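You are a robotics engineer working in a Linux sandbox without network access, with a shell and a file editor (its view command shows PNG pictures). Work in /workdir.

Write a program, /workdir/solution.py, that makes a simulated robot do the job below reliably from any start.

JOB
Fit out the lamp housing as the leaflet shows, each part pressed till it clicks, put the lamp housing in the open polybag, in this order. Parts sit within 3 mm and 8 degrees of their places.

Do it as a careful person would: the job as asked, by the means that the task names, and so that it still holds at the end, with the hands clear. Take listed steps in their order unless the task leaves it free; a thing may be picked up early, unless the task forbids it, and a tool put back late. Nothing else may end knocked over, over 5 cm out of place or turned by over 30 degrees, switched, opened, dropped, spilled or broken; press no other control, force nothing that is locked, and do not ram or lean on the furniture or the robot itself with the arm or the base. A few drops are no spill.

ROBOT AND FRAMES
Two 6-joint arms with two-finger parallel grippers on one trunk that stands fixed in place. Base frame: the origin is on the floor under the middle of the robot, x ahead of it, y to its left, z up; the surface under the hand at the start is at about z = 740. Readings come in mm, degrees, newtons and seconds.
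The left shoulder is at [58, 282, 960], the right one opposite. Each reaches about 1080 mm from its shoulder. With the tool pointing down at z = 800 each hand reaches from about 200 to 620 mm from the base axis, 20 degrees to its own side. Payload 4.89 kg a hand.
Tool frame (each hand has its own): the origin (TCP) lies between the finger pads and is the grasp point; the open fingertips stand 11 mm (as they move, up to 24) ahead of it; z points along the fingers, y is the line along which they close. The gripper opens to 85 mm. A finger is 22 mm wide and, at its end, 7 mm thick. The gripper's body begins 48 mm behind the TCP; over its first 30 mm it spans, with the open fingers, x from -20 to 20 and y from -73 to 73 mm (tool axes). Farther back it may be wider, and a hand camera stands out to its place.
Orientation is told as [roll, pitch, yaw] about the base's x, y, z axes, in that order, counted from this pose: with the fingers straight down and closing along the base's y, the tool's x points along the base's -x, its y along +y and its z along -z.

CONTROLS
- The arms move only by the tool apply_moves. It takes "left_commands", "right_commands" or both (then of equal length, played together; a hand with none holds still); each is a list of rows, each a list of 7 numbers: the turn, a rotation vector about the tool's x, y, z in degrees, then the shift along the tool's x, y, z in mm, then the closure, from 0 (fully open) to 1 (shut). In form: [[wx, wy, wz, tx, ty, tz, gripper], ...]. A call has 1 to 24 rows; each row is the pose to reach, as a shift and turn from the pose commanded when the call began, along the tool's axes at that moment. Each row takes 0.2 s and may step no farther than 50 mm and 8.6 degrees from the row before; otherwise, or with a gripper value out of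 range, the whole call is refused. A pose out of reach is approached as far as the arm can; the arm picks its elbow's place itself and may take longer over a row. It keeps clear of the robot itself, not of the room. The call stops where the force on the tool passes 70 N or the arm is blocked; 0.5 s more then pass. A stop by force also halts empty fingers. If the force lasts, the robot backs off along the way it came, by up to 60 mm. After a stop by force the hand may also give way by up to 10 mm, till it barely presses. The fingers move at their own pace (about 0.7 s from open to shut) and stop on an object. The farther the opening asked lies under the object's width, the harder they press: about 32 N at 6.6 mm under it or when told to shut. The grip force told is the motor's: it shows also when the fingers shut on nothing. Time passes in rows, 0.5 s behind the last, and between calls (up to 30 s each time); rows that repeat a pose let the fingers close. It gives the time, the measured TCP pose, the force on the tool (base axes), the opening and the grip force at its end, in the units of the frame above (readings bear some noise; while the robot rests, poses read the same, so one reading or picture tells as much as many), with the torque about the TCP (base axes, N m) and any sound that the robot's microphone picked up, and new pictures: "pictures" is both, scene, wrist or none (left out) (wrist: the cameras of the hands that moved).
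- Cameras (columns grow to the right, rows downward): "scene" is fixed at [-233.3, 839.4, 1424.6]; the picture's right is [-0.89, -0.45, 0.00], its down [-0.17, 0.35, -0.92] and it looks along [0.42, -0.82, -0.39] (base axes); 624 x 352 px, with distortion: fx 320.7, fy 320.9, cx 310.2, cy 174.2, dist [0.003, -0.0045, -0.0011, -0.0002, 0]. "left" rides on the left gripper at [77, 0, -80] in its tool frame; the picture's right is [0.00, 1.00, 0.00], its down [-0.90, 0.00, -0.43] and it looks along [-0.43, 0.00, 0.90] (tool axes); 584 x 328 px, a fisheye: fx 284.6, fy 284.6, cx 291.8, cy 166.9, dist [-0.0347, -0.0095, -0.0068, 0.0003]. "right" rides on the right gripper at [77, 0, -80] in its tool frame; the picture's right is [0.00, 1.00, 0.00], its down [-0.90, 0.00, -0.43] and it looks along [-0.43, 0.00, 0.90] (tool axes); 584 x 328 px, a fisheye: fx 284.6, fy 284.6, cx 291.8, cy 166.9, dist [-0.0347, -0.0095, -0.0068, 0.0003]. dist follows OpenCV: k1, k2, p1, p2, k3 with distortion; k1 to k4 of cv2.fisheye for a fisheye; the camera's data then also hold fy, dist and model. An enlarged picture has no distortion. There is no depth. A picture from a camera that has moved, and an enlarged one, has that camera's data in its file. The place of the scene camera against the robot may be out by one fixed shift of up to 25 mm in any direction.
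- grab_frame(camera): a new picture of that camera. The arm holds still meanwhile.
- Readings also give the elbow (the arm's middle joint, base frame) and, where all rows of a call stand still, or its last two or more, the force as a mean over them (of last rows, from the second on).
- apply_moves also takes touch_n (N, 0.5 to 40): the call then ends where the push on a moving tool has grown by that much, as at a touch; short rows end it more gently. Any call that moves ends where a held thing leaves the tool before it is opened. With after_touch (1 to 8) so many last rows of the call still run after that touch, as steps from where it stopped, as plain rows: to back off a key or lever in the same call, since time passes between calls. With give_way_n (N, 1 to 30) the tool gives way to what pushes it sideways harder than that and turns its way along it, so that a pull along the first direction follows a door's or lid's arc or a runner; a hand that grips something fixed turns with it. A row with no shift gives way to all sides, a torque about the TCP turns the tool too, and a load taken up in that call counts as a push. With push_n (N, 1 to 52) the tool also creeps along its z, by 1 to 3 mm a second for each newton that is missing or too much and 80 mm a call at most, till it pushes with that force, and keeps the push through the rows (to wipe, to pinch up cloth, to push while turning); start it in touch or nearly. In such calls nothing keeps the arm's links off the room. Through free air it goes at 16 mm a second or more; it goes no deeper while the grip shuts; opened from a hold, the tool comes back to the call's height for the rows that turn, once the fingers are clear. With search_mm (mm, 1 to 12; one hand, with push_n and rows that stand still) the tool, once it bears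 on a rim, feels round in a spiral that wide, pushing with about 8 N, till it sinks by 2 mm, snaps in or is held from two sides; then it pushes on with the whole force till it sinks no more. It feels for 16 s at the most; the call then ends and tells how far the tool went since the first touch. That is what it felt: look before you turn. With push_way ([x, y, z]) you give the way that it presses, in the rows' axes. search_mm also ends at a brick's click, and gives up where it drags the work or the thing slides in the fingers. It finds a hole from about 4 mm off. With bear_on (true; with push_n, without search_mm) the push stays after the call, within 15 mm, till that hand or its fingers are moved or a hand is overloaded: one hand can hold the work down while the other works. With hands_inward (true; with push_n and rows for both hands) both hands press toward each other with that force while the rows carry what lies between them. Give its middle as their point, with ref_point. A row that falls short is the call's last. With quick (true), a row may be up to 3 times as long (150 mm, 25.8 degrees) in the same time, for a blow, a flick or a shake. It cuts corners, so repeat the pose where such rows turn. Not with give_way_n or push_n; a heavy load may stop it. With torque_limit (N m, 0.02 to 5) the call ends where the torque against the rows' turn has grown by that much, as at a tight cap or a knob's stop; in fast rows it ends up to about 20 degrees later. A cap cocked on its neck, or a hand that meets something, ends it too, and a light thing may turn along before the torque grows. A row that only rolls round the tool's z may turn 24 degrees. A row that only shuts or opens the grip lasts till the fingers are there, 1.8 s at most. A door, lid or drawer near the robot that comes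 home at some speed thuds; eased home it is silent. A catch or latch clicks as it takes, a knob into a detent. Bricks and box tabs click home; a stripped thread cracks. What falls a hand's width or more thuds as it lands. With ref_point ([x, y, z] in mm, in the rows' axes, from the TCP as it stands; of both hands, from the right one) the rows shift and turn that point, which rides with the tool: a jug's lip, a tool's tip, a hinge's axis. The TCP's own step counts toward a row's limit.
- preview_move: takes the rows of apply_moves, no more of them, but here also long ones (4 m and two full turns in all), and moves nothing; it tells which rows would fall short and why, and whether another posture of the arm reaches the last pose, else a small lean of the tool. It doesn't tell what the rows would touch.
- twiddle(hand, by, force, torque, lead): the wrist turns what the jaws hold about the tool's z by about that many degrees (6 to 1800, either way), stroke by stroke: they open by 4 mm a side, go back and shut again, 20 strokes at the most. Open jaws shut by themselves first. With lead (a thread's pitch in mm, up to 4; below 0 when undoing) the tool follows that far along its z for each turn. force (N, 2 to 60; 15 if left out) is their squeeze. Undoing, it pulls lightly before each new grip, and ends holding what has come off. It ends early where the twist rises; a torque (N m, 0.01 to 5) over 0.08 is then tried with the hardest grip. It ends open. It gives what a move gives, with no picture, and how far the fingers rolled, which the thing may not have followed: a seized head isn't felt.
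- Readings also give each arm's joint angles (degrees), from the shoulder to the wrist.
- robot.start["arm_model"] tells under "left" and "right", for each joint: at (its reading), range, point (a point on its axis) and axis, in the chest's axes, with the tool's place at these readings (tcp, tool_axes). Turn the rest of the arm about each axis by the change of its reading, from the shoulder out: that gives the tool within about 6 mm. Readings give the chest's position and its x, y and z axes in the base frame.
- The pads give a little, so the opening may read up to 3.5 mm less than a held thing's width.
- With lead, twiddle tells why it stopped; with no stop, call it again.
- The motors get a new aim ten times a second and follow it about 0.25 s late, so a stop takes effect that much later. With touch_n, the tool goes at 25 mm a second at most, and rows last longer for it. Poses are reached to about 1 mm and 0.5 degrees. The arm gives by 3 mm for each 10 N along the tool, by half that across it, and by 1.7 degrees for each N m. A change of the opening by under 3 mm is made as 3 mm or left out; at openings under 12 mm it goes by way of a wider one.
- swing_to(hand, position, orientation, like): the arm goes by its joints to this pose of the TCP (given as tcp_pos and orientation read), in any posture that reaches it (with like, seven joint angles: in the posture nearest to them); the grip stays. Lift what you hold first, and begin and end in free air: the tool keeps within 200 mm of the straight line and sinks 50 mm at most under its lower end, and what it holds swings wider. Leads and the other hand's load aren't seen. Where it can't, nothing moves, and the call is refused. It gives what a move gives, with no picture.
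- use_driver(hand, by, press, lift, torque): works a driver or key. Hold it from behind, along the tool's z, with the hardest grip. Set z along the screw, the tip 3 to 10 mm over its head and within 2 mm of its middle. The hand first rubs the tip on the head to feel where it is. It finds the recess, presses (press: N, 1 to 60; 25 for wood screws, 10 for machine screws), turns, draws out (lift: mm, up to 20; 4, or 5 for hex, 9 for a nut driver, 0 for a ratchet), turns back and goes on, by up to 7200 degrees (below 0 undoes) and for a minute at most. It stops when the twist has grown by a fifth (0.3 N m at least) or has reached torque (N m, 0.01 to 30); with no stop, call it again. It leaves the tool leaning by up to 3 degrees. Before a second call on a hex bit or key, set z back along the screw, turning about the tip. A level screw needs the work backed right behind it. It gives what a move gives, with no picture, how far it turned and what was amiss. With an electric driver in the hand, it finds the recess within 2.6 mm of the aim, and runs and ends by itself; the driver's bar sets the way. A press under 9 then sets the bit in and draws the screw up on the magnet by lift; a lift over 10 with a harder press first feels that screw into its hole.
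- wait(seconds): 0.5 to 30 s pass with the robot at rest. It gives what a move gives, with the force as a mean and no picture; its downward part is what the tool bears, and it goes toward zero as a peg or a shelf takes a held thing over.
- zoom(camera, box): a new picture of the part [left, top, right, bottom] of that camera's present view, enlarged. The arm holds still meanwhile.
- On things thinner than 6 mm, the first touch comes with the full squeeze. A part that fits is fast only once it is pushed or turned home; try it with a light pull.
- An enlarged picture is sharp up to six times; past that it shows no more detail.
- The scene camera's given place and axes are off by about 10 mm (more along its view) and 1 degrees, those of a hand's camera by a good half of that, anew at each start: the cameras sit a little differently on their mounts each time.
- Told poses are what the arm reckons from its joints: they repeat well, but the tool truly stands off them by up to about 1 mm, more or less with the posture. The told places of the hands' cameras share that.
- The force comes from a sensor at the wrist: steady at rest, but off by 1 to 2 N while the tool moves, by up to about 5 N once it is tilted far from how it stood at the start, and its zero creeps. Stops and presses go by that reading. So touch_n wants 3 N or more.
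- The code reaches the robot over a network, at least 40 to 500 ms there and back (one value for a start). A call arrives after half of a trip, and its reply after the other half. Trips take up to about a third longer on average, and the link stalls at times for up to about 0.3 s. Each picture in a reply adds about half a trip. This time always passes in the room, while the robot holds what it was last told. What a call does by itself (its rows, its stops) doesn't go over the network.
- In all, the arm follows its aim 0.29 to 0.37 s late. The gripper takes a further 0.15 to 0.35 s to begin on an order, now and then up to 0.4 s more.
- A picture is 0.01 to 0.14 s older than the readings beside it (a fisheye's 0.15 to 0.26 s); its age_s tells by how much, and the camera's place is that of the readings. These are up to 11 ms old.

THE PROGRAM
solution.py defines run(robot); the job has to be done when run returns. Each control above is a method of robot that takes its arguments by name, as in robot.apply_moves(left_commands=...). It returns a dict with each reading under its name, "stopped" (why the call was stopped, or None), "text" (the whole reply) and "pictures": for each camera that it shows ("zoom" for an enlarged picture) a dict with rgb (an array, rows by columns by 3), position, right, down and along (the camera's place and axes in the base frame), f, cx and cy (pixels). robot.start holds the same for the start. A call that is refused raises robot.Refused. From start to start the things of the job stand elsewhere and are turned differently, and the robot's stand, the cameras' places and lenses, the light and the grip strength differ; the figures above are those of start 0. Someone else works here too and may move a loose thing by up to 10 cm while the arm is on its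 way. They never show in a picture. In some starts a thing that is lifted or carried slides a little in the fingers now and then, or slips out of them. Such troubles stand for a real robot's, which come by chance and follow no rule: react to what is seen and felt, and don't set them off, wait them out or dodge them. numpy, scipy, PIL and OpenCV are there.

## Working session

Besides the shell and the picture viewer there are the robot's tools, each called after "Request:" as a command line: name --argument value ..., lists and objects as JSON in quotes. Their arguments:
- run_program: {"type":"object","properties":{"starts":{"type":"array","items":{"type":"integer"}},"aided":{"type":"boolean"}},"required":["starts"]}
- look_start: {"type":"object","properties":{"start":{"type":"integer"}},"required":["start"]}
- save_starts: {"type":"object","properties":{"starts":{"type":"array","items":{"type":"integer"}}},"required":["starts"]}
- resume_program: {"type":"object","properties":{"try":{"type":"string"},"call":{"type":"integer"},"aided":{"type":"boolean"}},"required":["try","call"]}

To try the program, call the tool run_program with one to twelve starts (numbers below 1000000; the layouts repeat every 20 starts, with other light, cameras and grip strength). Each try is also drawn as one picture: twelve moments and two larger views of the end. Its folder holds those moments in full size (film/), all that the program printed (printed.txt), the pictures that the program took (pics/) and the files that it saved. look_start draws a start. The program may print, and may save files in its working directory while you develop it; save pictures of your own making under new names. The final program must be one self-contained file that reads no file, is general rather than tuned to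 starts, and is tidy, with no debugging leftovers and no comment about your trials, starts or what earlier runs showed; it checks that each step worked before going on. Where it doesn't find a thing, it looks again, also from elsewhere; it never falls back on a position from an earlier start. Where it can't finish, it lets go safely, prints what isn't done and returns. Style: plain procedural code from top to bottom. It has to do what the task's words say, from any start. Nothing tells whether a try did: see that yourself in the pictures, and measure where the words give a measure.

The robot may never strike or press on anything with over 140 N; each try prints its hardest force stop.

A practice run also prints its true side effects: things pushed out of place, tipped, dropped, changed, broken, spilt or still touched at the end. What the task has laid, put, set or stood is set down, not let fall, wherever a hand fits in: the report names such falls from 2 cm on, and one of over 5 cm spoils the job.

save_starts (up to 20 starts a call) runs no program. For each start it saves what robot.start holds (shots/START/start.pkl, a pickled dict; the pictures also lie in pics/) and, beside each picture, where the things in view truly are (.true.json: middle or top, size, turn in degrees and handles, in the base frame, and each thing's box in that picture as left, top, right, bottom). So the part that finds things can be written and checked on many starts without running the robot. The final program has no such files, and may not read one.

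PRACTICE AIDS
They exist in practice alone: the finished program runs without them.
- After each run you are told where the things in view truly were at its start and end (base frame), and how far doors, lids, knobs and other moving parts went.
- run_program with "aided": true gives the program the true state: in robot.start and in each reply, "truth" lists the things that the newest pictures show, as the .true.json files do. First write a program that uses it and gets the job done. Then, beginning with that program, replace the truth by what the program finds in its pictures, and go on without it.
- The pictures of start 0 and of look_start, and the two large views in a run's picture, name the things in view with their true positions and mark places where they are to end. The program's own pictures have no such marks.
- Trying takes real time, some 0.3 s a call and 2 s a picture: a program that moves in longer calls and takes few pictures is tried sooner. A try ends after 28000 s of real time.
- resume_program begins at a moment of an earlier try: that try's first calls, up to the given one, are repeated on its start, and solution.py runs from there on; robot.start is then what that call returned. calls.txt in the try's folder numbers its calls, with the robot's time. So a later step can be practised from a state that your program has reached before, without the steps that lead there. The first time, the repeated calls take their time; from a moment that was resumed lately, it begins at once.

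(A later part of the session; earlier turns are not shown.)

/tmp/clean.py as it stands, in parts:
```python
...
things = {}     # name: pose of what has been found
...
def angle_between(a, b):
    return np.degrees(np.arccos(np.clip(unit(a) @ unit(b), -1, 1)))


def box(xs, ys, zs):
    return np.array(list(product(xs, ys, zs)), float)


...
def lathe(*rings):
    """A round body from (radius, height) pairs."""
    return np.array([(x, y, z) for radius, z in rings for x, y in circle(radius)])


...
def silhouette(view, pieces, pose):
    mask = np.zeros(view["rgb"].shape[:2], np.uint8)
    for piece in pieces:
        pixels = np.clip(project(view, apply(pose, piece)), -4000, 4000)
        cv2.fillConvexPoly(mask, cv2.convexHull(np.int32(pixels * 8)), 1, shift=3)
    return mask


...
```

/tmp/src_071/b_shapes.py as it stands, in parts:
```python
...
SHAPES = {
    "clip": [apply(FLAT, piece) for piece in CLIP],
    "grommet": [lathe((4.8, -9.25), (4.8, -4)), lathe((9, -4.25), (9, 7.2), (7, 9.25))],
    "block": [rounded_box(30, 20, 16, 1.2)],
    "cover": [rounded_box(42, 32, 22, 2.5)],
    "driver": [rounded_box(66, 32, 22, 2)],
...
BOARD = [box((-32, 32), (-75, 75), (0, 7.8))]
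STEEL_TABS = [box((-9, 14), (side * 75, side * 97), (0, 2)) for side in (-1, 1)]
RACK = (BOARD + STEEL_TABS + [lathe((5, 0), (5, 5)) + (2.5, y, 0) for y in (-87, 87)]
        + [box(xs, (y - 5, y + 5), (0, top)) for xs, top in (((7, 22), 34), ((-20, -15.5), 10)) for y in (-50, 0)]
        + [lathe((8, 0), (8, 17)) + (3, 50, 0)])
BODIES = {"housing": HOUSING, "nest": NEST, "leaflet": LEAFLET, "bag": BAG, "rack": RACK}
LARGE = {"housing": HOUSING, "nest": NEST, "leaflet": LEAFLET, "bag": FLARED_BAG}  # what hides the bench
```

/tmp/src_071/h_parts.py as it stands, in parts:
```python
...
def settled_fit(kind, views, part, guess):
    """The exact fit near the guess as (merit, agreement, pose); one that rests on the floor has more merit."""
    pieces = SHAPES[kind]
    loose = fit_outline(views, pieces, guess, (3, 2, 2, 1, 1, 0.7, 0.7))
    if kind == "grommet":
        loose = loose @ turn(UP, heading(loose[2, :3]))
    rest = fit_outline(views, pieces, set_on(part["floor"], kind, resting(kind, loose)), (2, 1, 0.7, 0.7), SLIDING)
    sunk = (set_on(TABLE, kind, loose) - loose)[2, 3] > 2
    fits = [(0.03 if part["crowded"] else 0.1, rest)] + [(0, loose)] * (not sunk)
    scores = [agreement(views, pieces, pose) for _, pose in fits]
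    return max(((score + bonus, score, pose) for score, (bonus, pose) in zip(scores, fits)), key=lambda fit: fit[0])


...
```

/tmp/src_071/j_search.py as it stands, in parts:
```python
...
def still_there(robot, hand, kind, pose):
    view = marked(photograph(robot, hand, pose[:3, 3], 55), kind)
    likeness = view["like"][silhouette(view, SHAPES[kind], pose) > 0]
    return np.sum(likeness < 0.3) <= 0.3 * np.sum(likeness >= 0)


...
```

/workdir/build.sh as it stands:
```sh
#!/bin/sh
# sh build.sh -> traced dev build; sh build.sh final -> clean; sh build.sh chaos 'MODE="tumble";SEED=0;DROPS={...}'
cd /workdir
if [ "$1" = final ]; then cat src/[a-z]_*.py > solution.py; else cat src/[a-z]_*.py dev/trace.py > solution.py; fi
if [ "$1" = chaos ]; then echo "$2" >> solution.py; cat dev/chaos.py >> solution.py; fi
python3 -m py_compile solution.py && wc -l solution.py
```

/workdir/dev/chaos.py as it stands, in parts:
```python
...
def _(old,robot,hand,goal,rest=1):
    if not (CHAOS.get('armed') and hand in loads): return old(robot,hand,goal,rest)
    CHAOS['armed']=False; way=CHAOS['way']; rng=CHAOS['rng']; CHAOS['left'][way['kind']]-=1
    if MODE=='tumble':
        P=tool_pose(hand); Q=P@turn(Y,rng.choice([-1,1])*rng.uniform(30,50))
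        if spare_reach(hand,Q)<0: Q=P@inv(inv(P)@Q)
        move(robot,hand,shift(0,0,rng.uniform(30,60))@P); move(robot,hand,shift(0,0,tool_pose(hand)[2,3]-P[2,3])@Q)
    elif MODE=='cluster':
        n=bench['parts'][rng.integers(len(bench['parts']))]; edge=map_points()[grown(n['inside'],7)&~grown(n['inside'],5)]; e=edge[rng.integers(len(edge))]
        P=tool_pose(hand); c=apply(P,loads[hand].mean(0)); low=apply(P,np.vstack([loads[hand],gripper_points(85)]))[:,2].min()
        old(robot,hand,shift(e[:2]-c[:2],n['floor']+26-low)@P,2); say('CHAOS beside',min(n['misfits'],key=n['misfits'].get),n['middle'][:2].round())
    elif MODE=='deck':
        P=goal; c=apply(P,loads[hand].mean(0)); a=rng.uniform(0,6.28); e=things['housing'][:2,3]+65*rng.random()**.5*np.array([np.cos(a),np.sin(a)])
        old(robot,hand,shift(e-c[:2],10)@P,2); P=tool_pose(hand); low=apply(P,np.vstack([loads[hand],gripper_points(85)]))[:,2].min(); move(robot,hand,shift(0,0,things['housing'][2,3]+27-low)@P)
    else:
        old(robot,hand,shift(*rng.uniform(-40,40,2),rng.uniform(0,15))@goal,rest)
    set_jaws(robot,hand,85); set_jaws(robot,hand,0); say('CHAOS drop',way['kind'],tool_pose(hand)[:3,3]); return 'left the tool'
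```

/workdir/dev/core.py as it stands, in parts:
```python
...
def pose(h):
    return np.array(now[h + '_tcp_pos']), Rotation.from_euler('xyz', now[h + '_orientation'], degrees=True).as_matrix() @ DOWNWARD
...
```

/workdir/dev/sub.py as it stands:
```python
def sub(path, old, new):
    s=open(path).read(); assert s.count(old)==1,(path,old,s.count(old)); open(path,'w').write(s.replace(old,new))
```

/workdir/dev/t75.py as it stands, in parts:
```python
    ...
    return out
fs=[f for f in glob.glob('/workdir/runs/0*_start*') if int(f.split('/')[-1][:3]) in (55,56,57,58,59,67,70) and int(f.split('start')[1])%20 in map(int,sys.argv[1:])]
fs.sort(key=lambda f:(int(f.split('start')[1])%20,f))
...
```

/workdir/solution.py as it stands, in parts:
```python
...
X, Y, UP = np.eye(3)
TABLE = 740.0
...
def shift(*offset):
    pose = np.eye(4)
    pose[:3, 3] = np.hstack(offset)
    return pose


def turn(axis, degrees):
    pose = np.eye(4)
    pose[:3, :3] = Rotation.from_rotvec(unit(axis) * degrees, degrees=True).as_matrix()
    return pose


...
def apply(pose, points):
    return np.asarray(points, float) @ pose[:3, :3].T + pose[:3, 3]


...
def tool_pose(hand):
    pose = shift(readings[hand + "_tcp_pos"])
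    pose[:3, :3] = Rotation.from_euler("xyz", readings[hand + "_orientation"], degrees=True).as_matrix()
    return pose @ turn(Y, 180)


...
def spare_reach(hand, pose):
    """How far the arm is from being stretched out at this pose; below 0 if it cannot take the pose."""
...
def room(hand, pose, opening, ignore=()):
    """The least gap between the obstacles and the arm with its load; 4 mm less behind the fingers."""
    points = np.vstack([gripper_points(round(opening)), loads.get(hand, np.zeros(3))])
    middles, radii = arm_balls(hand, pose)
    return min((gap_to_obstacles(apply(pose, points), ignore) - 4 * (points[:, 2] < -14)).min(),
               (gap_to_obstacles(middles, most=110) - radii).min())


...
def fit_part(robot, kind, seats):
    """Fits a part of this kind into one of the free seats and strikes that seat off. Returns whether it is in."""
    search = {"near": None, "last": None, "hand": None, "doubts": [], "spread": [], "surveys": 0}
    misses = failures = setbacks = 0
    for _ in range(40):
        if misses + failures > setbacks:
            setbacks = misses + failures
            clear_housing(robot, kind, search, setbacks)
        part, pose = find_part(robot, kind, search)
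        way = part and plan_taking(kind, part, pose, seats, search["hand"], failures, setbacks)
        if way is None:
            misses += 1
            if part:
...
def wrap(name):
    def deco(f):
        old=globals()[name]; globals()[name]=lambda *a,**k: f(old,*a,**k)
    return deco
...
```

```bash
cd /workdir; python3 - <<'E'
import sys; sys.path.insert(0,'dev')
from sub import sub
sub('src/b_shapes.py','''RACK = (BOARD + STEEL_TABS + [lathe((5, 0), (5, 5)) + (2.5, y, 0) for y in (-87, 87)]
        + [box(xs, (y - 5, y + 5), (0, top)) for xs, top in (((7, 22), 34), ((-20, -15.5), 10)) for y in (-50, 0)]
        + [lathe((8, 0), (8, 17)) + (3, 50, 0)])
''','''POSTS = ([box(xs, (y - 5, y + 5), (0, top)) for xs, top in (((7, 22), 34), ((-20, -15.5), 10)) for y in (-50, 0)]
         + [lathe((8, 0), (8, 17)) + (3, 50, 0)])
RACK = BOARD + POSTS + STEEL_TABS + [lathe((5, 0), (5, 5)) + (2.5, y, 0) for y in (-87, 87)]
''')
sub('src/j_search.py','''view["like"][silhouette(view, SHAPES[kind], pose) > 0]
    return np.sum''','''view["like"][silhouette(view, SHAPES[kind], pose) > silhouette(view, POSTS, things["rack"])]
    return np.sum''')
sub('src/h_parts.py','''    return max(((score + bonus, score, pose) for score, (bonus, pose) in zip(scores, fits)), key=lambda fit: fit[0])
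''','''    merit, score, pose = max(((score + bonus, score, pose) for score, (bonus, pose) in zip(scores, fits)),
                             key=lambda fit: fit[0])
    all_but_at_rest = 0 < rest[2, 3] - pose[2, 3] < 3 and angle_between(pose[2, :3], rest[2, :3]) < 7
    return merit, score, rest if all_but_at_rest else pose
''')
E
sed -i 's/in (55,56,57,58,59,67,70)/in (56,57,58,59,67,70,71)/; s/Pool(4)/Pool(2)/' dev/t75.py; OMP_NUM_THREADS=1 python3 dev/t75.py 17 14 18 10 11 | grep -v "067_start11\b" | cut -c1-130
```

```text
057_start210 clip at [-34.  68.] z 750.0>750.0 [25. -7. 97.] cost 13.5 tilt 12 open 14+10 bite 29 room 1.5
059_start230 clip at [-35.  69.] z 750.1>750.1 [ 24. -12.  96.] cost 12.5 tilt 15 open 14+10 bite 49 room 1.2
070_start250 clip at [-35.  68.] z 749.8>749.8 [24. -6. 97.] cost 13.5 tilt 11 open 14+10 bite 29 room 1.1
071_start270 clip at [-35.  68.] z 749.8>749.8 [24. -7. 97.] cost 13.5 tilt 12 open 14+10 bite 29 room 1.3
057_start211 clip at [-46.  49.] z 742.1>743.3 [-17.   0. -99.] cost 17.8 tilt 35 open 14+5 bite 30 room 0.3
059_start231 clip at [-46.  49.] z 743.3>743.3 [-17.  -0. -99.] cost 17.8 tilt 35 open 14+5 bite 30 room -0.0
059_start231 clip at [-47.  23.] z 743.3>743.3 [-17.   0. -99.] cost 17.8 tilt 35 open 14+5 bite 30 room 0.6
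067_start251 clip at [-46.  49.] z 743.3>743.3 [-17.   0. -99.] cost 17.8 tilt 35 open 14+5 bite 30 room -0.0
067_start251 clip at [-43.  45.] z 743.3>743.3 [-17.   0. -99.] PULL
067_start271 clip at [-45.  49.] z 743.5>743.3 [-17.  -0. -99.] cost 17.8 tilt 35 open 14+5 bite 30 room 0.2
067_start291 clip at [-46.  49.] z 743.4>743.3 [-17.   0. -99.] cost 17.8 tilt 35 open 14+5 bite 30 room -0.0
067_start311 clip at [-46.  49.] z 743.4>743.3 [-17.   0. -99.] cost 17.8 tilt 35 open 14+5 bite 30 room 0.2
/070_start11 clip at [-45.  49.] z 743.4>743.3 [-17.   0. -99.] cost 17.8 tilt 35 open 14+5 bite 30 room -0.0
070_start251 clip at [-46.  49.] z 743.3>743.3 [-17.  -0. -99.] cost 17.8 tilt 35 open 14+5 bite 30 room 0.0
070_start331 clip at [-45.  49.] z 743.4>743.3 [-17.   0. -99.] cost 17.8 tilt 35 open 14+5 bite 30 room 0.3
070_start331 clip at [55.  7.] z 743.3>743.3 [-17.   0. -99.] cost 4.0 tilt 51 open 14+10 bite 12 room 1.5
070_start351 clip at [-45.  49.] z 743.5>743.3 [-17.  -0. -99.] cost 17.8 tilt 35 open 14+5 bite 30 room 0.1
070_start371 clip at [-46.  49.] z 743.3>743.3 [-17.   0. -99.] cost 17.8 tilt 35 open 14+5 bite 30 room -0.2
070_start391 clip at [-46.  49.] z 743.3>743.3 [-17.  -0. -99.] cost 17.8 tilt 35 open 14+5 bite 30 room 0.1
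056_start194 block at [ 55. -99.] z 748.0>748.0 [ -0.   0. 100.] cost 0.0 tilt 0 open 30+10 bite 179 room 6.3
057_start214 clip at [-20.  97.] z 743.3>743.3 [-17.   0. -99.] cost 6.7 tilt 43 open 14+5 bite 10 room 0.2
057_start214 block at [  56. -100.] z 748.0>748.0 [ -0.  -0. 100.] cost 0.0 tilt 0 open 30+10 bite 179 room 6.3
067_start254 clip at [-19.  97.] z 743.3>743.3 [-17.   0. -99.] cost 4.3 tilt 35 open 14+10 bite 9 room 0.3
070_start274 clip at [-18.  97.] z 743.3>743.3 [-17.   0. -99.] cost 4.3 tilt 35 open 14+10 bite 9 room 0.3
071_start294 clip at [-19.  98.] z 743.3>743.3 [-17.   0. -99.] cost 6.7 tilt 43 open 14+5 bite 10 room 0.0
056_start197 clip at [-20. -24.] z 749.4>751.3 [-17.  -0. -99.] cost 4.3 tilt 35 open 14+10 bite 9 room 0.7
056_start197 clip at [-25. -32.] z 749.3>751.3 [-17.  -0. -99.] cost 6.3 tilt 35 open 14+10 bite 9 room 0.7
056_start197 clip at [-25. -36.] z 749.4>751.3 [-17.   0. -99.] cost 4.3 tilt 35 open 14+10 bite 9 room 0.7
057_start217 clip at [-20. -26.] z 749.1>751.3 [-17.  -0. -99.] cost 4.3 tilt 35 open 14+10 bite 9 room 0.7
057_start217 clip at [ 25. -27.] z 750.0>750.1 [13.  1. 99.] cost 14.2 tilt 7 open 39+10 bite 49 room 3.8
057_start217 clip at [ 30. -25.] z 750.8>750.8 [32. -9. 94.] cost 15.0 tilt 44 open 14+10 bite 31 room 1.5
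057_start217 clip at [ 15. -31.] z 753.4>753.4 [ -2.   2. 100.] cost 13.4 tilt 2 open 39+10 bite 57 room 1.3
057_start217 clip at [ 38. -25.] z 750.0>750.0 [25. -7. 97.] cost 12.5 tilt 15 open 14+10 bite 49 room 1.2
059_start237 clip at [-19. -26.] z 749.6>751.3 [-17.  -0. -99.] cost 4.3 tilt 35 open 14+10 bite 9 room 0.7
067_start257 clip at [-20. -25.] z 749.5>751.3 [-17.  -0. -99.] cost 4.3 tilt 35 open 14+10 bite 9 room 0.7
070_start277 clip at [-20. -26.] z 749.2>751.3 [-17.  -0. -99.] cost 4.3 tilt 35 open 14+10 bite 9 room 0.7
070_start277 clip at [-11. -32.] z 748.9>751.3 [-17.  -0. -99.] cost 14.3 tilt 15 open 14+10 bite 38 room 0.6
070_start277 clip at [-14. -35.] z 749.2>751.3 [-17.  -0. -99.] cost 14.5 tilt 10 open 14+10 bite 35 room 0.6
071_start277 clip at [-20. -25.] z 751.6>751.3 [-17.  -0. -99.] cost 4.3 tilt 35 open 14+10 bite 9 room 0.7
071_start297 clip at [-19. -26.] z 751.5>751.3 [-17.  -0. -99.] cost 4.3 tilt 35 open 14+10 bite 9 room 0.7
071_start297 clip at [-25. -34.] z 751.4>751.3 [-17.  -0. -99.] cost 8.7 tilt 43 open 14+5 bite 10 room 0.3
071_start317 clip at [-20. -25.] z 751.5>751.3 [-17.  -0. -99.] cost 4.3 tilt 35 open 14+10 bite 9 room 0.7
071_start317 clip at [-23. -29.] z 751.5>751.3 [-17.  -0. -99.] cost 6.3 tilt 35 open 14+10 bite 9 room 0.7
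056_start198 clip at [-11. 100.] z 743.3>743.3 [-17.  -0. -99.] cost 4.0 tilt 51 open 14+10 bite 12 room 1.5
058_start218 clip at [-12.  97.] z 743.3>743.3 [-17.   0. -99.] cost 4.0 tilt 51 open 14+10 bite 12 room 1.5
059_start238 clip at [-12.  99.] z 742.9>744.4 [-10. -19. -98.] cost 17.8 tilt 33 open 14+5 bite 30 room -0.0
067_start258 clip at [-9. 97.] z 743.3>743.3 [-17.   0. -99.] cost 4.0 tilt 51 open 14+10 bite 12 room 1.5
070_start278 clip at [-13.  99.] z 743.3>743.3 [-17.  -0. -99.] cost 4.0 tilt 51 open 14+10 bite 12 room 1.5
071_start298 clip at [-13.  99.] z 743.3>743.3 [-17.  -0. -99.] cost 4.0 tilt 51 open 14+10 bite 12 room 1.5
```

```bash
cd /workdir; sh build.sh; cp -r src /tmp/src_072
```

```text
1820 solution.py
```

Request:
run_program --starts '[297,317,337,357,377,397,256,259,261,262,411,318]'

```text
start 297: the program ran to its end; ended at 705 s after 340 calls; force stops 0; side effects: none; picture: runs/072_start297/film.png
truly, at the start (base frame, mm): spring clip middle [490.0, 112.0, 751.0], turned 126.0 degrees; spring clip middle [759.0, 174.0, 747.0], turned -47.0 degrees; cable grommet middle [452.0, -125.0, 749.0], turned 59.0 degrees; terminal block middle [671.0, 155.0, 748.0], turned -112.0 degrees; terminal cover middle [793.0, 291.0, 751.0], turned 4.0 degrees; lamp driver middle [697.0, 67.0, 751.0], turned -32.0 degrees; lamp housing middle [612.0, -100.0, 802.0], turned -90.0 degrees; open polybag middle [612.0, -390.0, 779.0]
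truly, at the end (base frame, mm): spring clip middle [609.0, -464.0, 765.0], turned -91.0 degrees; spring clip middle [609.0, -310.0, 765.0], turned 90.0 degrees; cable grommet middle [609.0, -387.0, 783.0], turned 64.0 degrees; terminal block middle [575.0, -387.0, 789.0], turned -90.0 degrees; terminal cover middle [575.0, -387.0, 792.0], turned 90.0 degrees; lamp driver middle [642.0, -387.0, 792.0], turned -90.0 degrees; lamp housing middle [609.0, -387.0, 772.0], turned -90.0 degrees; open polybag middle [612.0, -390.0, 778.0]

start 317: the program ran to its end; ended at 699 s after 352 calls; force stops 0; side effects: none; picture: runs/072_start317/film.png
truly, at the start (base frame, mm): spring clip middle [490.0, 112.0, 751.0], turned 126.0 degrees; spring clip middle [759.0, 174.0, 747.0], turned -47.0 degrees; cable grommet middle [452.0, -125.0, 749.0], turned 59.0 degrees; terminal block middle [671.0, 155.0, 748.0], turned -112.0 degrees; terminal cover middle [793.0, 291.0, 751.0], turned 4.0 degrees; lamp driver middle [697.0, 67.0, 751.0], turned -32.0 degrees; lamp housing middle [612.0, -100.0, 802.0], turned -90.0 degrees; open polybag middle [612.0, -390.0, 779.0]
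truly, at the end (base frame, mm): spring clip middle [610.0, -465.0, 765.0], turned -89.0 degrees; spring clip middle [610.0, -311.0, 765.0], turned 89.0 degrees; cable grommet middle [610.0, -388.0, 783.0], turned -78.0 degrees; terminal block middle [576.0, -388.0, 789.0], turned -90.0 degrees; terminal cover middle [576.0, -388.0, 792.0], turned -90.0 degrees; lamp driver middle [643.0, -388.0, 792.0], turned -90.0 degrees; lamp housing middle [610.0, -388.0, 772.0], turned -90.0 degrees; open polybag middle [612.0, -390.0, 778.0]

start 337: the program ran to its end; ended at 673 s after 338 calls; force stops 0; side effects: none; picture: runs/072_start337/film.png
truly, at the start (base frame, mm): spring clip middle [490.0, 112.0, 751.0], turned 126.0 degrees; spring clip middle [759.0, 174.0, 747.0], turned -47.0 degrees; cable grommet middle [452.0, -125.0, 749.0], turned 59.0 degrees; terminal block middle [671.0, 155.0, 748.0], turned -112.0 degrees; terminal cover middle [793.0, 292.0, 751.0], turned 4.0 degrees; lamp driver middle [697.0, 67.0, 751.0], turned -32.0 degrees; lamp housing middle [612.0, -100.0, 802.0], turned -90.0 degrees; open polybag middle [612.0, -390.0, 779.0]
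truly, at the end (base frame, mm): spring clip middle [610.0, -308.0, 765.0], turned 90.0 degrees; spring clip middle [610.0, -462.0, 765.0], turned -91.0 degrees; cable grommet middle [610.0, -385.0, 783.0], turned 64.0 degrees; terminal block middle [576.0, -385.0, 789.0], turned -90.0 degrees; terminal cover middle [576.0, -385.0, 792.0], turned 90.0 degrees; lamp driver middle [643.0, -386.0, 792.0], turned -90.0 degrees; lamp housing middle [610.0, -385.0, 772.0], turned -90.0 degrees; open polybag middle [612.0, -390.0, 778.0]

start 357: the program ran to its end; ended at 743 s after 340 calls; force stops 0; side effects: none; picture: runs/072_start357/film.png
truly, at the start (base frame, mm): spring clip middle [490.0, 112.0, 751.0], turned 126.0 degrees; spring clip middle [759.0, 174.0, 747.0], turned -47.0 degrees; cable grommet middle [452.0, -125.0, 749.0], turned 59.0 degrees; terminal block middle [671.0, 155.0, 748.0], turned -112.0 degrees; terminal cover middle [793.0, 291.0, 751.0], turned 4.0 degrees; lamp driver middle [697.0, 67.0, 751.0], turned -32.0 degrees; lamp housing middle [612.0, -100.0, 802.0], turned -90.0 degrees; open polybag middle [612.0, -390.0, 779.0]; leaflet middle [971.0, -145.0, 873.0], turned -92.0 degrees
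truly, at the end (base frame, mm): spring clip middle [609.0, -463.0, 765.0], turned -90.0 degrees; spring clip middle [609.0, -309.0, 765.0], turned 90.0 degrees; cable grommet middle [609.0, -386.0, 783.0], turned 149.0 degrees; terminal block middle [575.0, -386.0, 789.0], turned -90.0 degrees; terminal cover middle [575.0, -386.0, 792.0], turned -90.0 degrees; lamp driver middle [642.0, -386.0, 792.0], turned -90.0 degrees; lamp housing middle [609.0, -386.0, 772.0], turned -90.0 degrees; open polybag middle [612.0, -390.0, 778.0]

start 377: the program ran to its end; ended at 854 s after 406 calls; force stops 0; side effects: none; picture: runs/072_start377/film.png
truly, at the start (base frame, mm): spring clip middle [490.0, 112.0, 751.0], turned 126.0 degrees; spring clip middle [759.0, 174.0, 747.0], turned -47.0 degrees; cable grommet middle [452.0, -125.0, 749.0], turned 59.0 degrees; terminal block middle [671.0, 155.0, 748.0], turned -112.0 degrees; terminal cover middle [793.0, 291.0, 751.0], turned 4.0 degrees; lamp driver middle [697.0, 67.0, 751.0], turned -32.0 degrees; lamp housing middle [612.0, -100.0, 802.0], turned -90.0 degrees; open polybag middle [612.0, -390.0, 779.0]
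truly, at the end (base frame, mm): spring clip middle [609.0, -463.0, 765.0], turned -89.0 degrees; spring clip middle [609.0, -309.0, 765.0], turned 90.0 degrees; cable grommet middle [609.0, -386.0, 783.0], turned 147.0 degrees; terminal block middle [575.0, -386.0, 789.0], turned -90.0 degrees; terminal cover middle [575.0, -386.0, 792.0], turned 90.0 degrees; lamp driver middle [642.0, -386.0, 792.0], turned -90.0 degrees; lamp housing middle [609.0, -386.0, 772.0], turned -90.0 degrees; open polybag middle [612.0, -390.0, 778.0]

start 397: the program ran to its end; ended at 712 s after 343 calls; force stops 0; side effects: none; picture: runs/072_start397/film.png
truly, at the start (base frame, mm): spring clip middle [490.0, 112.0, 751.0], turned 126.0 degrees; spring clip middle [759.0, 174.0, 747.0], turned -47.0 degrees; cable grommet middle [452.0, -125.0, 749.0], turned 59.0 degrees; terminal block middle [671.0, 155.0, 748.0], turned -112.0 degrees; terminal cover middle [793.0, 291.0, 751.0], turned 4.0 degrees; lamp driver middle [697.0, 67.0, 751.0], turned -32.0 degrees; lamp housing middle [612.0, -100.0, 802.0], turned -90.0 degrees; open polybag middle [612.0, -390.0, 779.0]
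truly, at the end (base frame, mm): spring clip middle [610.0, -464.0, 765.0], turned -90.0 degrees; spring clip middle [610.0, -310.0, 765.0], turned 88.0 degrees; cable grommet middle [609.0, -387.0, 783.0], turned 90.0 degrees; terminal block middle [575.0, -387.0, 789.0], turned -90.0 degrees; terminal cover middle [575.0, -387.0, 792.0], turned 90.0 degrees; lamp driver middle [642.0, -387.0, 792.0], turned -90.0 degrees; lamp housing middle [609.0, -387.0, 772.0], turned -90.0 degrees; open polybag middle [612.0, -390.0, 778.0]

start 256: the program ran to its end; ended at 708 s after 367 calls; force stops 0; side effects: none; picture: runs/072_start256/film.png
truly, at the start (base frame, mm): spring clip middle [639.0, 313.0, 747.0], turned -18.0 degrees; spring clip middle [678.0, 257.0, 747.0], turned -157.0 degrees; cable grommet middle [640.0, 106.0, 749.0], turned -129.0 degrees; terminal block middle [521.0, 71.0, 748.0], turned 137.0 degrees; terminal cover middle [779.0, 365.0, 751.0], turned 121.0 degrees; lamp driver middle [699.0, 405.0, 751.0], turned -157.0 degrees; lamp housing middle [662.0, -50.0, 802.0], turned -90.0 degrees; open polybag middle [662.0, -340.0, 779.0]
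truly, at the end (base frame, mm): spring clip middle [658.0, -259.0, 765.0], turned 90.0 degrees; spring clip middle [658.0, -413.0, 765.0], turned -92.0 degrees; cable grommet middle [658.0, -336.0, 783.0], turned -56.0 degrees; terminal block middle [624.0, -336.0, 789.0], turned 90.0 degrees; terminal cover middle [624.0, -336.0, 792.0], turned 90.0 degrees; lamp driver middle [691.0, -336.0, 792.0], turned -90.0 degrees; lamp housing middle [658.0, -336.0, 772.0], turned -90.0 degrees; open polybag middle [662.0, -340.0, 778.0]

start 259: the program ran to its end; ended at 860 s after 370 calls; force stops 0; side effects: none; picture: runs/072_start259/film.png
truly, at the start (base frame, mm): spring clip middle [491.0, 37.0, 747.0], turned -12.0 degrees; spring clip middle [672.0, 286.0, 747.0], turned 146.0 degrees; cable grommet middle [721.0, 125.0, 749.0], turned -177.0 degrees; terminal block middle [804.0, 388.0, 748.0], turned -42.0 degrees; terminal cover middle [660.0, 187.0, 751.0], turned -140.0 degrees; lamp driver middle [730.0, 286.0, 751.0], turned 92.0 degrees; lamp housing middle [662.0, 0.0, 802.0], turned -90.0 degrees; open polybag middle [662.0, -290.0, 779.0]
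truly, at the end (base frame, mm): spring clip middle [661.0, -210.0, 765.0], turned 90.0 degrees; spring clip middle [661.0, -364.0, 765.0], turned -90.0 degrees; cable grommet middle [661.0, -287.0, 783.0], turned -30.0 degrees; terminal block middle [627.0, -287.0, 789.0], turned -90.0 degrees; terminal cover middle [627.0, -287.0, 792.0], turned -90.0 degrees; lamp driver middle [694.0, -287.0, 792.0], turned -90.0 degrees; lamp housing middle [661.0, -287.0, 772.0], turned -90.0 degrees; open polybag middle [662.0, -290.0, 778.0]

start 261: the program ran to its end; ended at 676 s after 355 calls; force stops 0; side effects: none; picture: runs/072_start261/film.png
truly, at the start (base frame, mm): spring clip middle [902.0, 322.0, 747.0], turned 16.0 degrees; spring clip middle [632.0, 4.0, 747.0], turned -157.0 degrees; terminal block middle [833.0, 240.0, 748.0], turned 48.0 degrees; terminal cover middle [871.0, 53.0, 751.0], turned -121.0 degrees; lamp driver middle [939.0, 137.0, 751.0], turned 124.0 degrees; lamp housing middle [762.0, -100.0, 802.0], turned -90.0 degrees; open polybag middle [762.0, -390.0, 779.0]
truly, at the end (base frame, mm): spring clip middle [765.0, -310.0, 765.0], turned 90.0 degrees; spring clip middle [765.0, -465.0, 765.0], turned -91.0 degrees; cable grommet middle [765.0, -387.0, 783.0], turned 37.0 degrees; terminal block middle [731.0, -387.0, 789.0], turned 90.0 degrees; terminal cover middle [731.0, -387.0, 792.0], turned -90.0 degrees; lamp driver middle [798.0, -388.0, 792.0], turned -90.0 degrees; lamp housing middle [765.0, -387.0, 772.0], turned -90.0 degrees; open polybag middle [762.0, -390.0, 778.0]

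start 262: the program ran to its end; ended at 644 s after 327 calls; force stops 0; side effects: none; picture: runs/072_start262/film.png
truly, at the start (base frame, mm): spring clip middle [614.0, 205.0, 747.0], turned -99.0 degrees; spring clip middle [461.0, 227.0, 747.0], turned -113.0 degrees; cable grommet middle [682.0, 386.0, 749.0], turned 147.0 degrees; terminal block middle [479.0, 98.0, 748.0], turned 4.0 degrees; terminal cover middle [573.0, 473.0, 751.0], turned 172.0 degrees; lamp driver middle [689.0, 229.0, 751.0], turned -91.0 degrees; lamp housing middle [612.0, 50.0, 802.0], turned -90.0 degrees; open polybag middle [612.0, -240.0, 779.0]
truly, at the end (base frame, mm): spring clip middle [612.0, -316.0, 765.0], turned -89.0 degrees; spring clip middle [612.0, -162.0, 765.0], turned 89.0 degrees; cable grommet middle [612.0, -239.0, 783.0], turned -88.0 degrees; terminal block middle [578.0, -239.0, 789.0], turned 89.0 degrees; terminal cover middle [578.0, -239.0, 792.0], turned -90.0 degrees; lamp driver middle [645.0, -239.0, 792.0], turned -90.0 degrees; lamp housing middle [612.0, -239.0, 772.0], turned -90.0 degrees; open polybag middle [612.0, -240.0, 778.0]

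start 411: the program ran to its end; ended at 713 s after 352 calls; force stops 0; side effects: none; picture: runs/072_start411/film.png
truly, at the start (base frame, mm): spring clip middle [711.0, 401.0, 747.0], turned 14.0 degrees; spring clip middle [563.0, 389.0, 743.0], turned -83.0 degrees; cable grommet middle [747.0, 320.0, 749.0], turned 126.0 degrees; terminal block middle [544.0, 448.0, 748.0], turned 152.0 degrees; terminal cover middle [724.0, 259.0, 751.0], turned -166.0 degrees; lamp driver middle [763.0, 523.0, 751.0], turned -27.0 degrees; lamp housing middle [712.0, 100.0, 802.0], turned -90.0 degrees; open polybag middle [712.0, -190.0, 779.0]
truly, at the end (base frame, mm): spring clip middle [720.0, -262.0, 765.0], turned -90.0 degrees; spring clip middle [720.0, -108.0, 765.0], turned 89.0 degrees; cable grommet middle [720.0, -185.0, 783.0], turned -108.0 degrees; terminal block middle [686.0, -185.0, 789.0], turned 90.0 degrees; terminal cover middle [686.0, -185.0, 792.0], turned -90.0 degrees; lamp driver middle [753.0, -185.0, 792.0], turned -90.0 degrees; lamp housing middle [720.0, -185.0, 772.0], turned -90.0 degrees; open polybag middle [712.0, -190.0, 778.0]

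start 318: the program ran to its end; ended at 662 s after 341 calls; force stops 0; side effects: none; picture: runs/072_start318/film.png
truly, at the start (base frame, mm): spring clip middle [545.0, 286.0, 745.0], turned -56.0 degrees; spring clip middle [759.0, 148.0, 747.0], turned -7.0 degrees; cable grommet middle [645.0, 284.0, 749.0], turned 16.0 degrees; terminal block middle [703.0, 315.0, 748.0], turned -79.0 degrees; terminal cover middle [518.0, -49.0, 751.0], turned -58.0 degrees; lamp driver middle [664.0, 131.0, 751.0], turned 103.0 degrees; lamp housing middle [662.0, -50.0, 802.0], turned -90.0 degrees; open polybag middle [662.0, -340.0, 779.0]
truly, at the end (base frame, mm): spring clip middle [670.0, -416.0, 765.0], turned -89.0 degrees; spring clip middle [669.0, -262.0, 765.0], turned 90.0 degrees; cable grommet middle [670.0, -339.0, 783.0], turned 68.0 degrees; terminal block middle [636.0, -339.0, 789.0], turned -89.0 degrees; terminal cover middle [636.0, -339.0, 792.0], turned -89.0 degrees; lamp driver middle [703.0, -339.0, 792.0], turned -90.0 degrees; lamp housing middle [670.0, -339.0, 772.0], turned -90.0 degrees; open polybag middle [662.0, -340.0, 778.0]
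```

```bash
cd /workdir; python3 dev/t42.py 72 | cut -c1-260
```

```text
072:256
072:259
072:261
072:262 slip:clip(r231,z63,t3)
072:297
072:317 moved:clip
072:318
072:337
072:357
072:377 moved:driver
072:397
072:411 NO PLAN
```

```bash
cd /workdir; python3 - <<'E'
import sys; sys.path.insert(0,'dev')
from sub import sub
sub('dev/chaos.py',"    elif MODE=='deck':","""    elif MODE=='rack':
        P=tool_pose(hand); Q=P@turn(Y,rng.choice([-1,1])*rng.uniform(0,45))
        e=apply(things['rack'],[rng.uniform(-50,50),rng.uniform(-95,95),0])
        for _ in range(20):
            R=shift(e[:2],TABLE+rng.uniform(80,100))@turn(UP,rng.uniform(-90,90))@shift(-Q[:3,3])@Q
            if spare_reach(hand,R)>10 and room(hand,R,85)>8: old(robot,hand,R,2); break
    elif MODE=='deck':""")
open('dev/chaos.py','a').write('''
@wrap('fit_part')
def _(old,robot,kind,seats):
    if MODE=='rack' and kind!='clip': return False
    return old(robot,kind,seats)
''')
E
sh build.sh chaos 'MODE="rack";SEED=0;DROPS=dict(clip=6)'; sed -i 's/for _ in range(40):/for _ in range(70):/' solution.py
```

```text
1860 solution.py
```

Request:
run_program --starts '[0,1,2,5,6,7,8,9,12,13,16,19]' --aided true

```text
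start 0: the program ran to its end; ended at 2320 s after 1020 calls; force stops 0; side effects: none; picture: runs/073_start0/film.png
truly, at the start (base frame, mm): spring clip middle [637.0, 334.0, 747.0], turned -128.0 degrees; spring clip middle [560.0, 12.0, 747.0], turned -160.0 degrees; cable grommet middle [842.0, 173.0, 749.0], turned -3.0 degrees; terminal block middle [537.0, 101.0, 748.0], turned 16.0 degrees; terminal cover middle [748.0, 328.0, 751.0], turned 179.0 degrees; lamp driver middle [784.0, 206.0, 751.0], turned -82.0 degrees; lamp housing middle [712.0, 0.0, 802.0], turned -90.0 degrees; open polybag middle [712.0, -290.0, 779.0]
truly, at the end (base frame, mm): spring clip middle [713.0, -77.0, 794.0], turned -89.0 degrees; spring clip middle [713.0, 78.0, 794.0], turned 91.0 degrees; cable grommet middle [842.0, 173.0, 749.0], turned -3.0 degrees; terminal block middle [537.0, 101.0, 748.0], turned 16.0 degrees; terminal cover middle [748.0, 328.0, 751.0], turned 179.0 degrees; lamp driver middle [784.0, 206.0, 751.0], turned -82.0 degrees; lamp housing middle [713.0, 1.0, 802.0], turned -90.0 degrees; open polybag middle [712.0, -290.0, 779.0]
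Not done: fitting the grommet, fitting the block, fitting the cover, fitting the driver, bagging the housing

start 1: the program ran to its end; ended at 3433 s after 1364 calls; force stops 0; side effects: none; picture: runs/073_start1/film.png
truly, at the start (base frame, mm): spring clip middle [902.0, 322.0, 747.0], turned 16.0 degrees; spring clip middle [632.0, 4.0, 747.0], turned -157.0 degrees; terminal block middle [833.0, 240.0, 748.0], turned 48.0 degrees; terminal cover middle [871.0, 53.0, 751.0], turned -121.0 degrees; lamp driver middle [939.0, 137.0, 751.0], turned 124.0 degrees; lamp housing middle [762.0, -100.0, 802.0], turned -90.0 degrees; open polybag middle [762.0, -390.0, 779.0]
truly, at the end (base frame, mm): spring clip middle [669.0, 235.0, 747.0], turned 48.0 degrees; spring clip middle [695.0, -53.0, 743.0], turned 87.0 degrees; terminal block middle [833.0, 240.0, 748.0], turned 48.0 degrees; terminal cover middle [871.0, 53.0, 751.0], turned -121.0 degrees; lamp driver middle [771.0, 103.0, 751.0], turned 180.0 degrees; lamp housing middle [762.0, -100.0, 802.0], turned -90.0 degrees; open polybag middle [762.0, -390.0, 779.0]
Not done: fitting the clip, fitting the clip, fitting the grommet, fitting the block, fitting the cover, fitting the driver, bagging the housing

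start 2: the program ran to its end; ended at 1372 s after 587 calls; force stops 0; side effects: none; picture: runs/073_start2/film.png
truly, at the start (base frame, mm): spring clip middle [614.0, 205.0, 747.0], turned -99.0 degrees; spring clip middle [461.0, 227.0, 747.0], turned -113.0 degrees; cable grommet middle [682.0, 386.0, 749.0], turned 147.0 degrees; terminal block middle [479.0, 98.0, 748.0], turned 4.0 degrees; terminal cover middle [573.0, 473.0, 751.0], turned 172.0 degrees; lamp driver middle [689.0, 229.0, 751.0], turned -91.0 degrees; lamp housing middle [612.0, 50.0, 802.0], turned -90.0 degrees; open polybag middle [612.0, -240.0, 779.0]
truly, at the end (base frame, mm): spring clip middle [612.0, 126.0, 794.0], turned 90.0 degrees; spring clip middle [613.0, -28.0, 794.0], turned -90.0 degrees; cable grommet middle [682.0, 386.0, 749.0], turned 147.0 degrees; terminal block middle [479.0, 98.0, 748.0], turned 4.0 degrees; terminal cover middle [573.0, 473.0, 751.0], turned 172.0 degrees; lamp driver middle [689.0, 229.0, 751.0], turned -91.0 degrees; lamp housing middle [612.0, 49.0, 802.0], turned -90.0 degrees; open polybag middle [612.0, -240.0, 779.0]
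Not done: fitting the grommet, fitting the block, fitting the cover, fitting the driver, bagging the housing

start 5: the program ran to its end; ended at 1233 s after 646 calls; force stops 0; side effects: none; picture: runs/073_start5/film.png
truly, at the start (base frame, mm): spring clip middle [387.0, 367.0, 747.0], turned 2.0 degrees; spring clip middle [793.0, 390.0, 747.0], turned 36.0 degrees; cable grommet middle [658.0, 229.0, 749.0], turned 75.0 degrees; terminal block middle [659.0, 425.0, 748.0], turned 8.0 degrees; terminal cover middle [601.0, 290.0, 751.0], turned -168.0 degrees; lamp driver middle [408.0, 113.0, 751.0], turned -30.0 degrees; lamp housing middle [562.0, 100.0, 802.0], turned -90.0 degrees; open polybag middle [562.0, -190.0, 779.0]; leaflet middle [813.0, 69.0, 873.0], turned -96.0 degrees
truly, at the end (base frame, mm): spring clip middle [562.0, 175.0, 794.0], turned 91.0 degrees; spring clip middle [563.0, 21.0, 794.0], turned -89.0 degrees; cable grommet middle [658.0, 229.0, 749.0], turned 75.0 degrees; terminal block middle [659.0, 425.0, 748.0], turned 8.0 degrees; terminal cover middle [601.0, 290.0, 751.0], turned -168.0 degrees; lamp driver middle [408.0, 113.0, 751.0], turned -30.0 degrees; lamp housing middle [563.0, 98.0, 802.0], turned -90.0 degrees; open polybag middle [562.0, -190.0, 779.0]
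Not done: fitting the grommet, fitting the block, fitting the cover, fitting the driver, bagging the housing

start 6: the program ran to its end; ended at 1193 s after 574 calls; force stops 0; side effects: none; picture: runs/073_start6/film.png
truly, at the start (base frame, mm): spring clip middle [876.0, 76.0, 747.0], turned -75.0 degrees; spring clip middle [766.0, 134.0, 747.0], turned -88.0 degrees; cable grommet middle [531.0, 83.0, 749.0], turned -95.0 degrees; terminal block middle [757.0, 91.0, 748.0], turned 8.0 degrees; terminal cover middle [707.0, 327.0, 751.0], turned 157.0 degrees; lamp driver middle [557.0, 6.0, 751.0], turned -55.0 degrees; lamp housing middle [712.0, -50.0, 802.0], turned -90.0 degrees; open polybag middle [712.0, -340.0, 779.0]
truly, at the end (base frame, mm): spring clip middle [713.0, -127.0, 794.0], turned -89.0 degrees; spring clip middle [712.0, 27.0, 794.0], turned 90.0 degrees; cable grommet middle [721.0, 180.0, 749.0], turned -140.0 degrees; terminal block middle [757.0, 91.0, 748.0], turned 8.0 degrees; terminal cover middle [707.0, 327.0, 751.0], turned 157.0 degrees; lamp driver middle [557.0, 6.0, 751.0], turned -55.0 degrees; lamp housing middle [712.0, -50.0, 802.0], turned -90.0 degrees; open polybag middle [712.0, -340.0, 779.0]
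Not done: fitting the grommet, fitting the block, fitting the cover, fitting the driver, bagging the housing

start 7: the program ran to its end; ended at 2590 s after 1372 calls; force stops 0; side effects: bag clip on the floor; bag clip on the floor; picture: runs/073_start7/film.png
truly, at the start (base frame, mm): spring clip middle [677.0, 436.0, 747.0], turned -104.0 degrees; spring clip middle [781.0, 193.0, 747.0], turned 69.0 degrees; cable grommet middle [769.0, 236.0, 749.0], turned 3.0 degrees; terminal block middle [584.0, 34.0, 748.0], turned -179.0 degrees; terminal cover middle [747.0, 372.0, 751.0], turned 93.0 degrees; lamp driver middle [837.0, 92.0, 751.0], turned 91.0 degrees; lamp housing middle [712.0, 50.0, 802.0], turned -90.0 degrees; open polybag middle [712.0, -240.0, 779.0]
truly, at the end (base frame, mm): spring clip middle [307.0, 733.0, 3.0], turned 92.0 degrees; spring clip middle [496.0, 446.0, 3.0], turned 13.0 degrees; cable grommet middle [722.0, 305.0, 749.0], turned 53.0 degrees; terminal block middle [695.0, 454.0, 748.0], turned -180.0 degrees; terminal cover middle [720.0, 229.0, 751.0], turned 180.0 degrees; lamp driver middle [847.0, 106.0, 751.0], turned 180.0 degrees; lamp housing middle [712.0, 50.0, 802.0], turned -90.0 degrees; open polybag middle [712.0, -240.0, 779.0]
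Not done: fitting the clip, fitting the clip, fitting the grommet, fitting the block, fitting the cover, fitting the driver, bagging the housing

start 8: the program ran to its end; ended at 1364 s after 587 calls; force stops 0; side effects: none; picture: runs/073_start8/film.png
truly, at the start (base frame, mm): spring clip middle [498.0, 319.0, 747.0], turned 147.0 degrees; spring clip middle [669.0, 187.0, 747.0], turned 70.0 degrees; cable grommet middle [582.0, 258.0, 749.0], turned 36.0 degrees; terminal block middle [713.0, 238.0, 748.0], turned -12.0 degrees; terminal cover middle [831.0, 290.0, 751.0], turned 52.0 degrees; lamp driver middle [487.0, 36.0, 751.0], turned 77.0 degrees; lamp housing middle [612.0, -50.0, 802.0], turned -90.0 degrees; open polybag middle [612.0, -340.0, 779.0]
truly, at the end (base frame, mm): spring clip middle [612.0, -127.0, 794.0], turned -90.0 degrees; spring clip middle [613.0, 28.0, 794.0], turned 89.0 degrees; cable grommet middle [582.0, 258.0, 749.0], turned 36.0 degrees; terminal block middle [713.0, 238.0, 748.0], turned -12.0 degrees; terminal cover middle [831.0, 290.0, 751.0], turned 52.0 degrees; lamp driver middle [487.0, 36.0, 751.0], turned 77.0 degrees; lamp housing middle [613.0, -49.0, 802.0], turned -90.0 degrees; open polybag middle [612.0, -340.0, 779.0]
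Not done: fitting the grommet, fitting the block, fitting the cover, fitting the driver, bagging the housing

start 9: the program ran to its end; ended at 3685 s after 1802 calls; force stops 0; side effects: bag clip on the floor; picture: runs/073_start9/film.png
truly, at the start (base frame, mm): spring clip middle [719.0, 360.0, 747.0], turned -45.0 degrees; spring clip middle [613.0, 388.0, 747.0], turned -87.0 degrees; cable grommet middle [842.0, 224.0, 749.0], turned -176.0 degrees; terminal block middle [803.0, 171.0, 748.0], turned -21.0 degrees; terminal cover middle [536.0, 271.0, 751.0], turned -57.0 degrees; lamp driver middle [651.0, 186.0, 751.0], turned 39.0 degrees; lamp housing middle [712.0, 50.0, 802.0], turned -90.0 degrees; open polybag middle [712.0, -240.0, 779.0]
truly, at the end (base frame, mm): spring clip middle [732.0, 165.0, 3.0], turned -58.0 degrees; spring clip middle [713.0, 128.0, 794.0], turned 90.0 degrees; cable grommet middle [797.0, 205.0, 749.0], turned 172.0 degrees; terminal block middle [773.0, 307.0, 748.0], turned -135.0 degrees; terminal cover middle [697.0, 255.0, 751.0], turned 0.0 degrees; lamp driver middle [695.0, 355.0, 751.0], turned 0.0 degrees; lamp housing middle [712.0, 51.0, 802.0], turned -90.0 degrees; open polybag middle [712.0, -240.0, 779.0]
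Not done: fitting the clip, fitting the grommet, fitting the block, fitting the cover, fitting the driver, bagging the housing

start 12: the program ran to its end; ended at 1183 s after 572 calls; force stops 0; side effects: none; picture: runs/073_start12/film.png
truly, at the start (base frame, mm): spring clip middle [716.0, 443.0, 747.0], turned -87.0 degrees; spring clip middle [374.0, 306.0, 747.0], turned 178.0 degrees; cable grommet middle [554.0, 214.0, 749.0], turned 139.0 degrees; terminal block middle [636.0, 207.0, 748.0], turned 136.0 degrees; terminal cover middle [617.0, 313.0, 751.0], turned -146.0 degrees; lamp driver middle [558.0, 463.0, 751.0], turned 95.0 degrees; lamp housing middle [562.0, 50.0, 802.0], turned -90.0 degrees; open polybag middle [562.0, -240.0, 779.0]; leaflet middle [852.0, 165.0, 873.0], turned -84.0 degrees
truly, at the end (base frame, mm): spring clip middle [562.0, -27.0, 794.0], turned -89.0 degrees; spring clip middle [562.0, 127.0, 794.0], turned 86.0 degrees; cable grommet middle [695.0, 106.0, 749.0], turned 140.0 degrees; terminal block middle [636.0, 207.0, 748.0], turned 136.0 degrees; terminal cover middle [698.0, -21.0, 751.0], turned 0.0 degrees; lamp driver middle [558.0, 463.0, 751.0], turned 95.0 degrees; lamp housing middle [562.0, 50.0, 802.0], turned -90.0 degrees; open polybag middle [562.0, -240.0, 779.0]
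Not done: fitting the grommet, fitting the block, fitting the cover, fitting the driver, bagging the housing

start 13: the program ran to its end; ended at 1415 s after 674 calls; force stops 0; side effects: none; picture: runs/073_start13/film.png
truly, at the start (base frame, mm): spring clip middle [612.0, 384.0, 747.0], turned -113.0 degrees; spring clip middle [642.0, 210.0, 747.0], turned -16.0 degrees; cable grommet middle [433.0, 214.0, 749.0], turned -65.0 degrees; terminal block middle [499.0, 13.0, 748.0], turned -40.0 degrees; terminal cover middle [629.0, 318.0, 751.0], turned 102.0 degrees; lamp driver middle [724.0, 199.0, 751.0], turned -161.0 degrees; lamp housing middle [612.0, 50.0, 802.0], turned -90.0 degrees; open polybag middle [612.0, -240.0, 779.0]
truly, at the end (base frame, mm): spring clip middle [612.0, 129.0, 794.0], turned 90.0 degrees; spring clip middle [611.0, -25.0, 794.0], turned -89.0 degrees; cable grommet middle [433.0, 214.0, 749.0], turned -65.0 degrees; terminal block middle [499.0, 13.0, 748.0], turned -40.0 degrees; terminal cover middle [625.0, 325.0, 751.0], turned 106.0 degrees; lamp driver middle [724.0, 199.0, 751.0], turned -161.0 degrees; lamp housing middle [611.0, 52.0, 802.0], turned -90.0 degrees; open polybag middle [612.0, -240.0, 779.0]
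Not done: fitting the grommet, fitting the block, fitting the cover, fitting the driver, bagging the housing

start 16: the program ran to its end; ended at 5336 s after 2197 calls; force stops 0; side effects: bag clip on the floor; picture: runs/073_start16/film.png
truly, at the start (base frame, mm): spring clip middle [639.0, 313.0, 747.0], turned -18.0 degrees; spring clip middle [678.0, 257.0, 747.0], turned -157.0 degrees; cable grommet middle [640.0, 106.0, 749.0], turned -129.0 degrees; terminal block middle [521.0, 71.0, 748.0], turned 137.0 degrees; terminal cover middle [779.0, 366.0, 751.0], turned 121.0 degrees; lamp driver middle [699.0, 405.0, 751.0], turned -157.0 degrees; lamp housing middle [662.0, -50.0, 802.0], turned -90.0 degrees; open polybag middle [662.0, -340.0, 779.0]
truly, at the end (base frame, mm): spring clip middle [662.0, 28.0, 794.0], turned 89.0 degrees; spring clip middle [202.0, -308.0, 4.0], turned 127.0 degrees; cable grommet middle [696.0, 130.0, 749.0], turned -35.0 degrees; terminal block middle [771.0, 80.0, 748.0], turned 180.0 degrees; terminal cover middle [647.0, 180.0, 751.0], turned 45.0 degrees; lamp driver middle [744.0, 205.0, 751.0], turned 180.0 degrees; lamp housing middle [662.0, -49.0, 802.0], turned -90.0 degrees; open polybag middle [662.0, -340.0, 779.0]
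Not done: fitting the clip, fitting the grommet, fitting the block, fitting the cover, fitting the driver, bagging the housing

start 19: the program ran to its end; ended at 1450 s after 564 calls; force stops 0; side effects: none; picture: runs/073_start19/film.png
truly, at the start (base frame, mm): spring clip middle [491.0, 37.0, 747.0], turned -12.0 degrees; spring clip middle [672.0, 286.0, 747.0], turned 146.0 degrees; cable grommet middle [721.0, 125.0, 749.0], turned -177.0 degrees; terminal block middle [804.0, 388.0, 748.0], turned -42.0 degrees; terminal cover middle [660.0, 187.0, 751.0], turned -140.0 degrees; lamp driver middle [730.0, 286.0, 751.0], turned 92.0 degrees; lamp housing middle [662.0, 0.0, 802.0], turned -90.0 degrees; open polybag middle [662.0, -290.0, 779.0]
truly, at the end (base frame, mm): spring clip middle [662.0, 77.0, 794.0], turned 90.0 degrees; spring clip middle [662.0, -77.0, 794.0], turned -89.0 degrees; cable grommet middle [721.0, 125.0, 749.0], turned -177.0 degrees; terminal block middle [804.0, 388.0, 748.0], turned -42.0 degrees; terminal cover middle [660.0, 187.0, 751.0], turned -140.0 degrees; lamp driver middle [730.0, 286.0, 751.0], turned 92.0 degrees; lamp housing middle [662.0, 0.0, 802.0], turned -90.0 degrees; open polybag middle [662.0, -290.0, 779.0]
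Not done: fitting the grommet, fitting the block, fitting the cover, fitting the driver, bagging the housing
```

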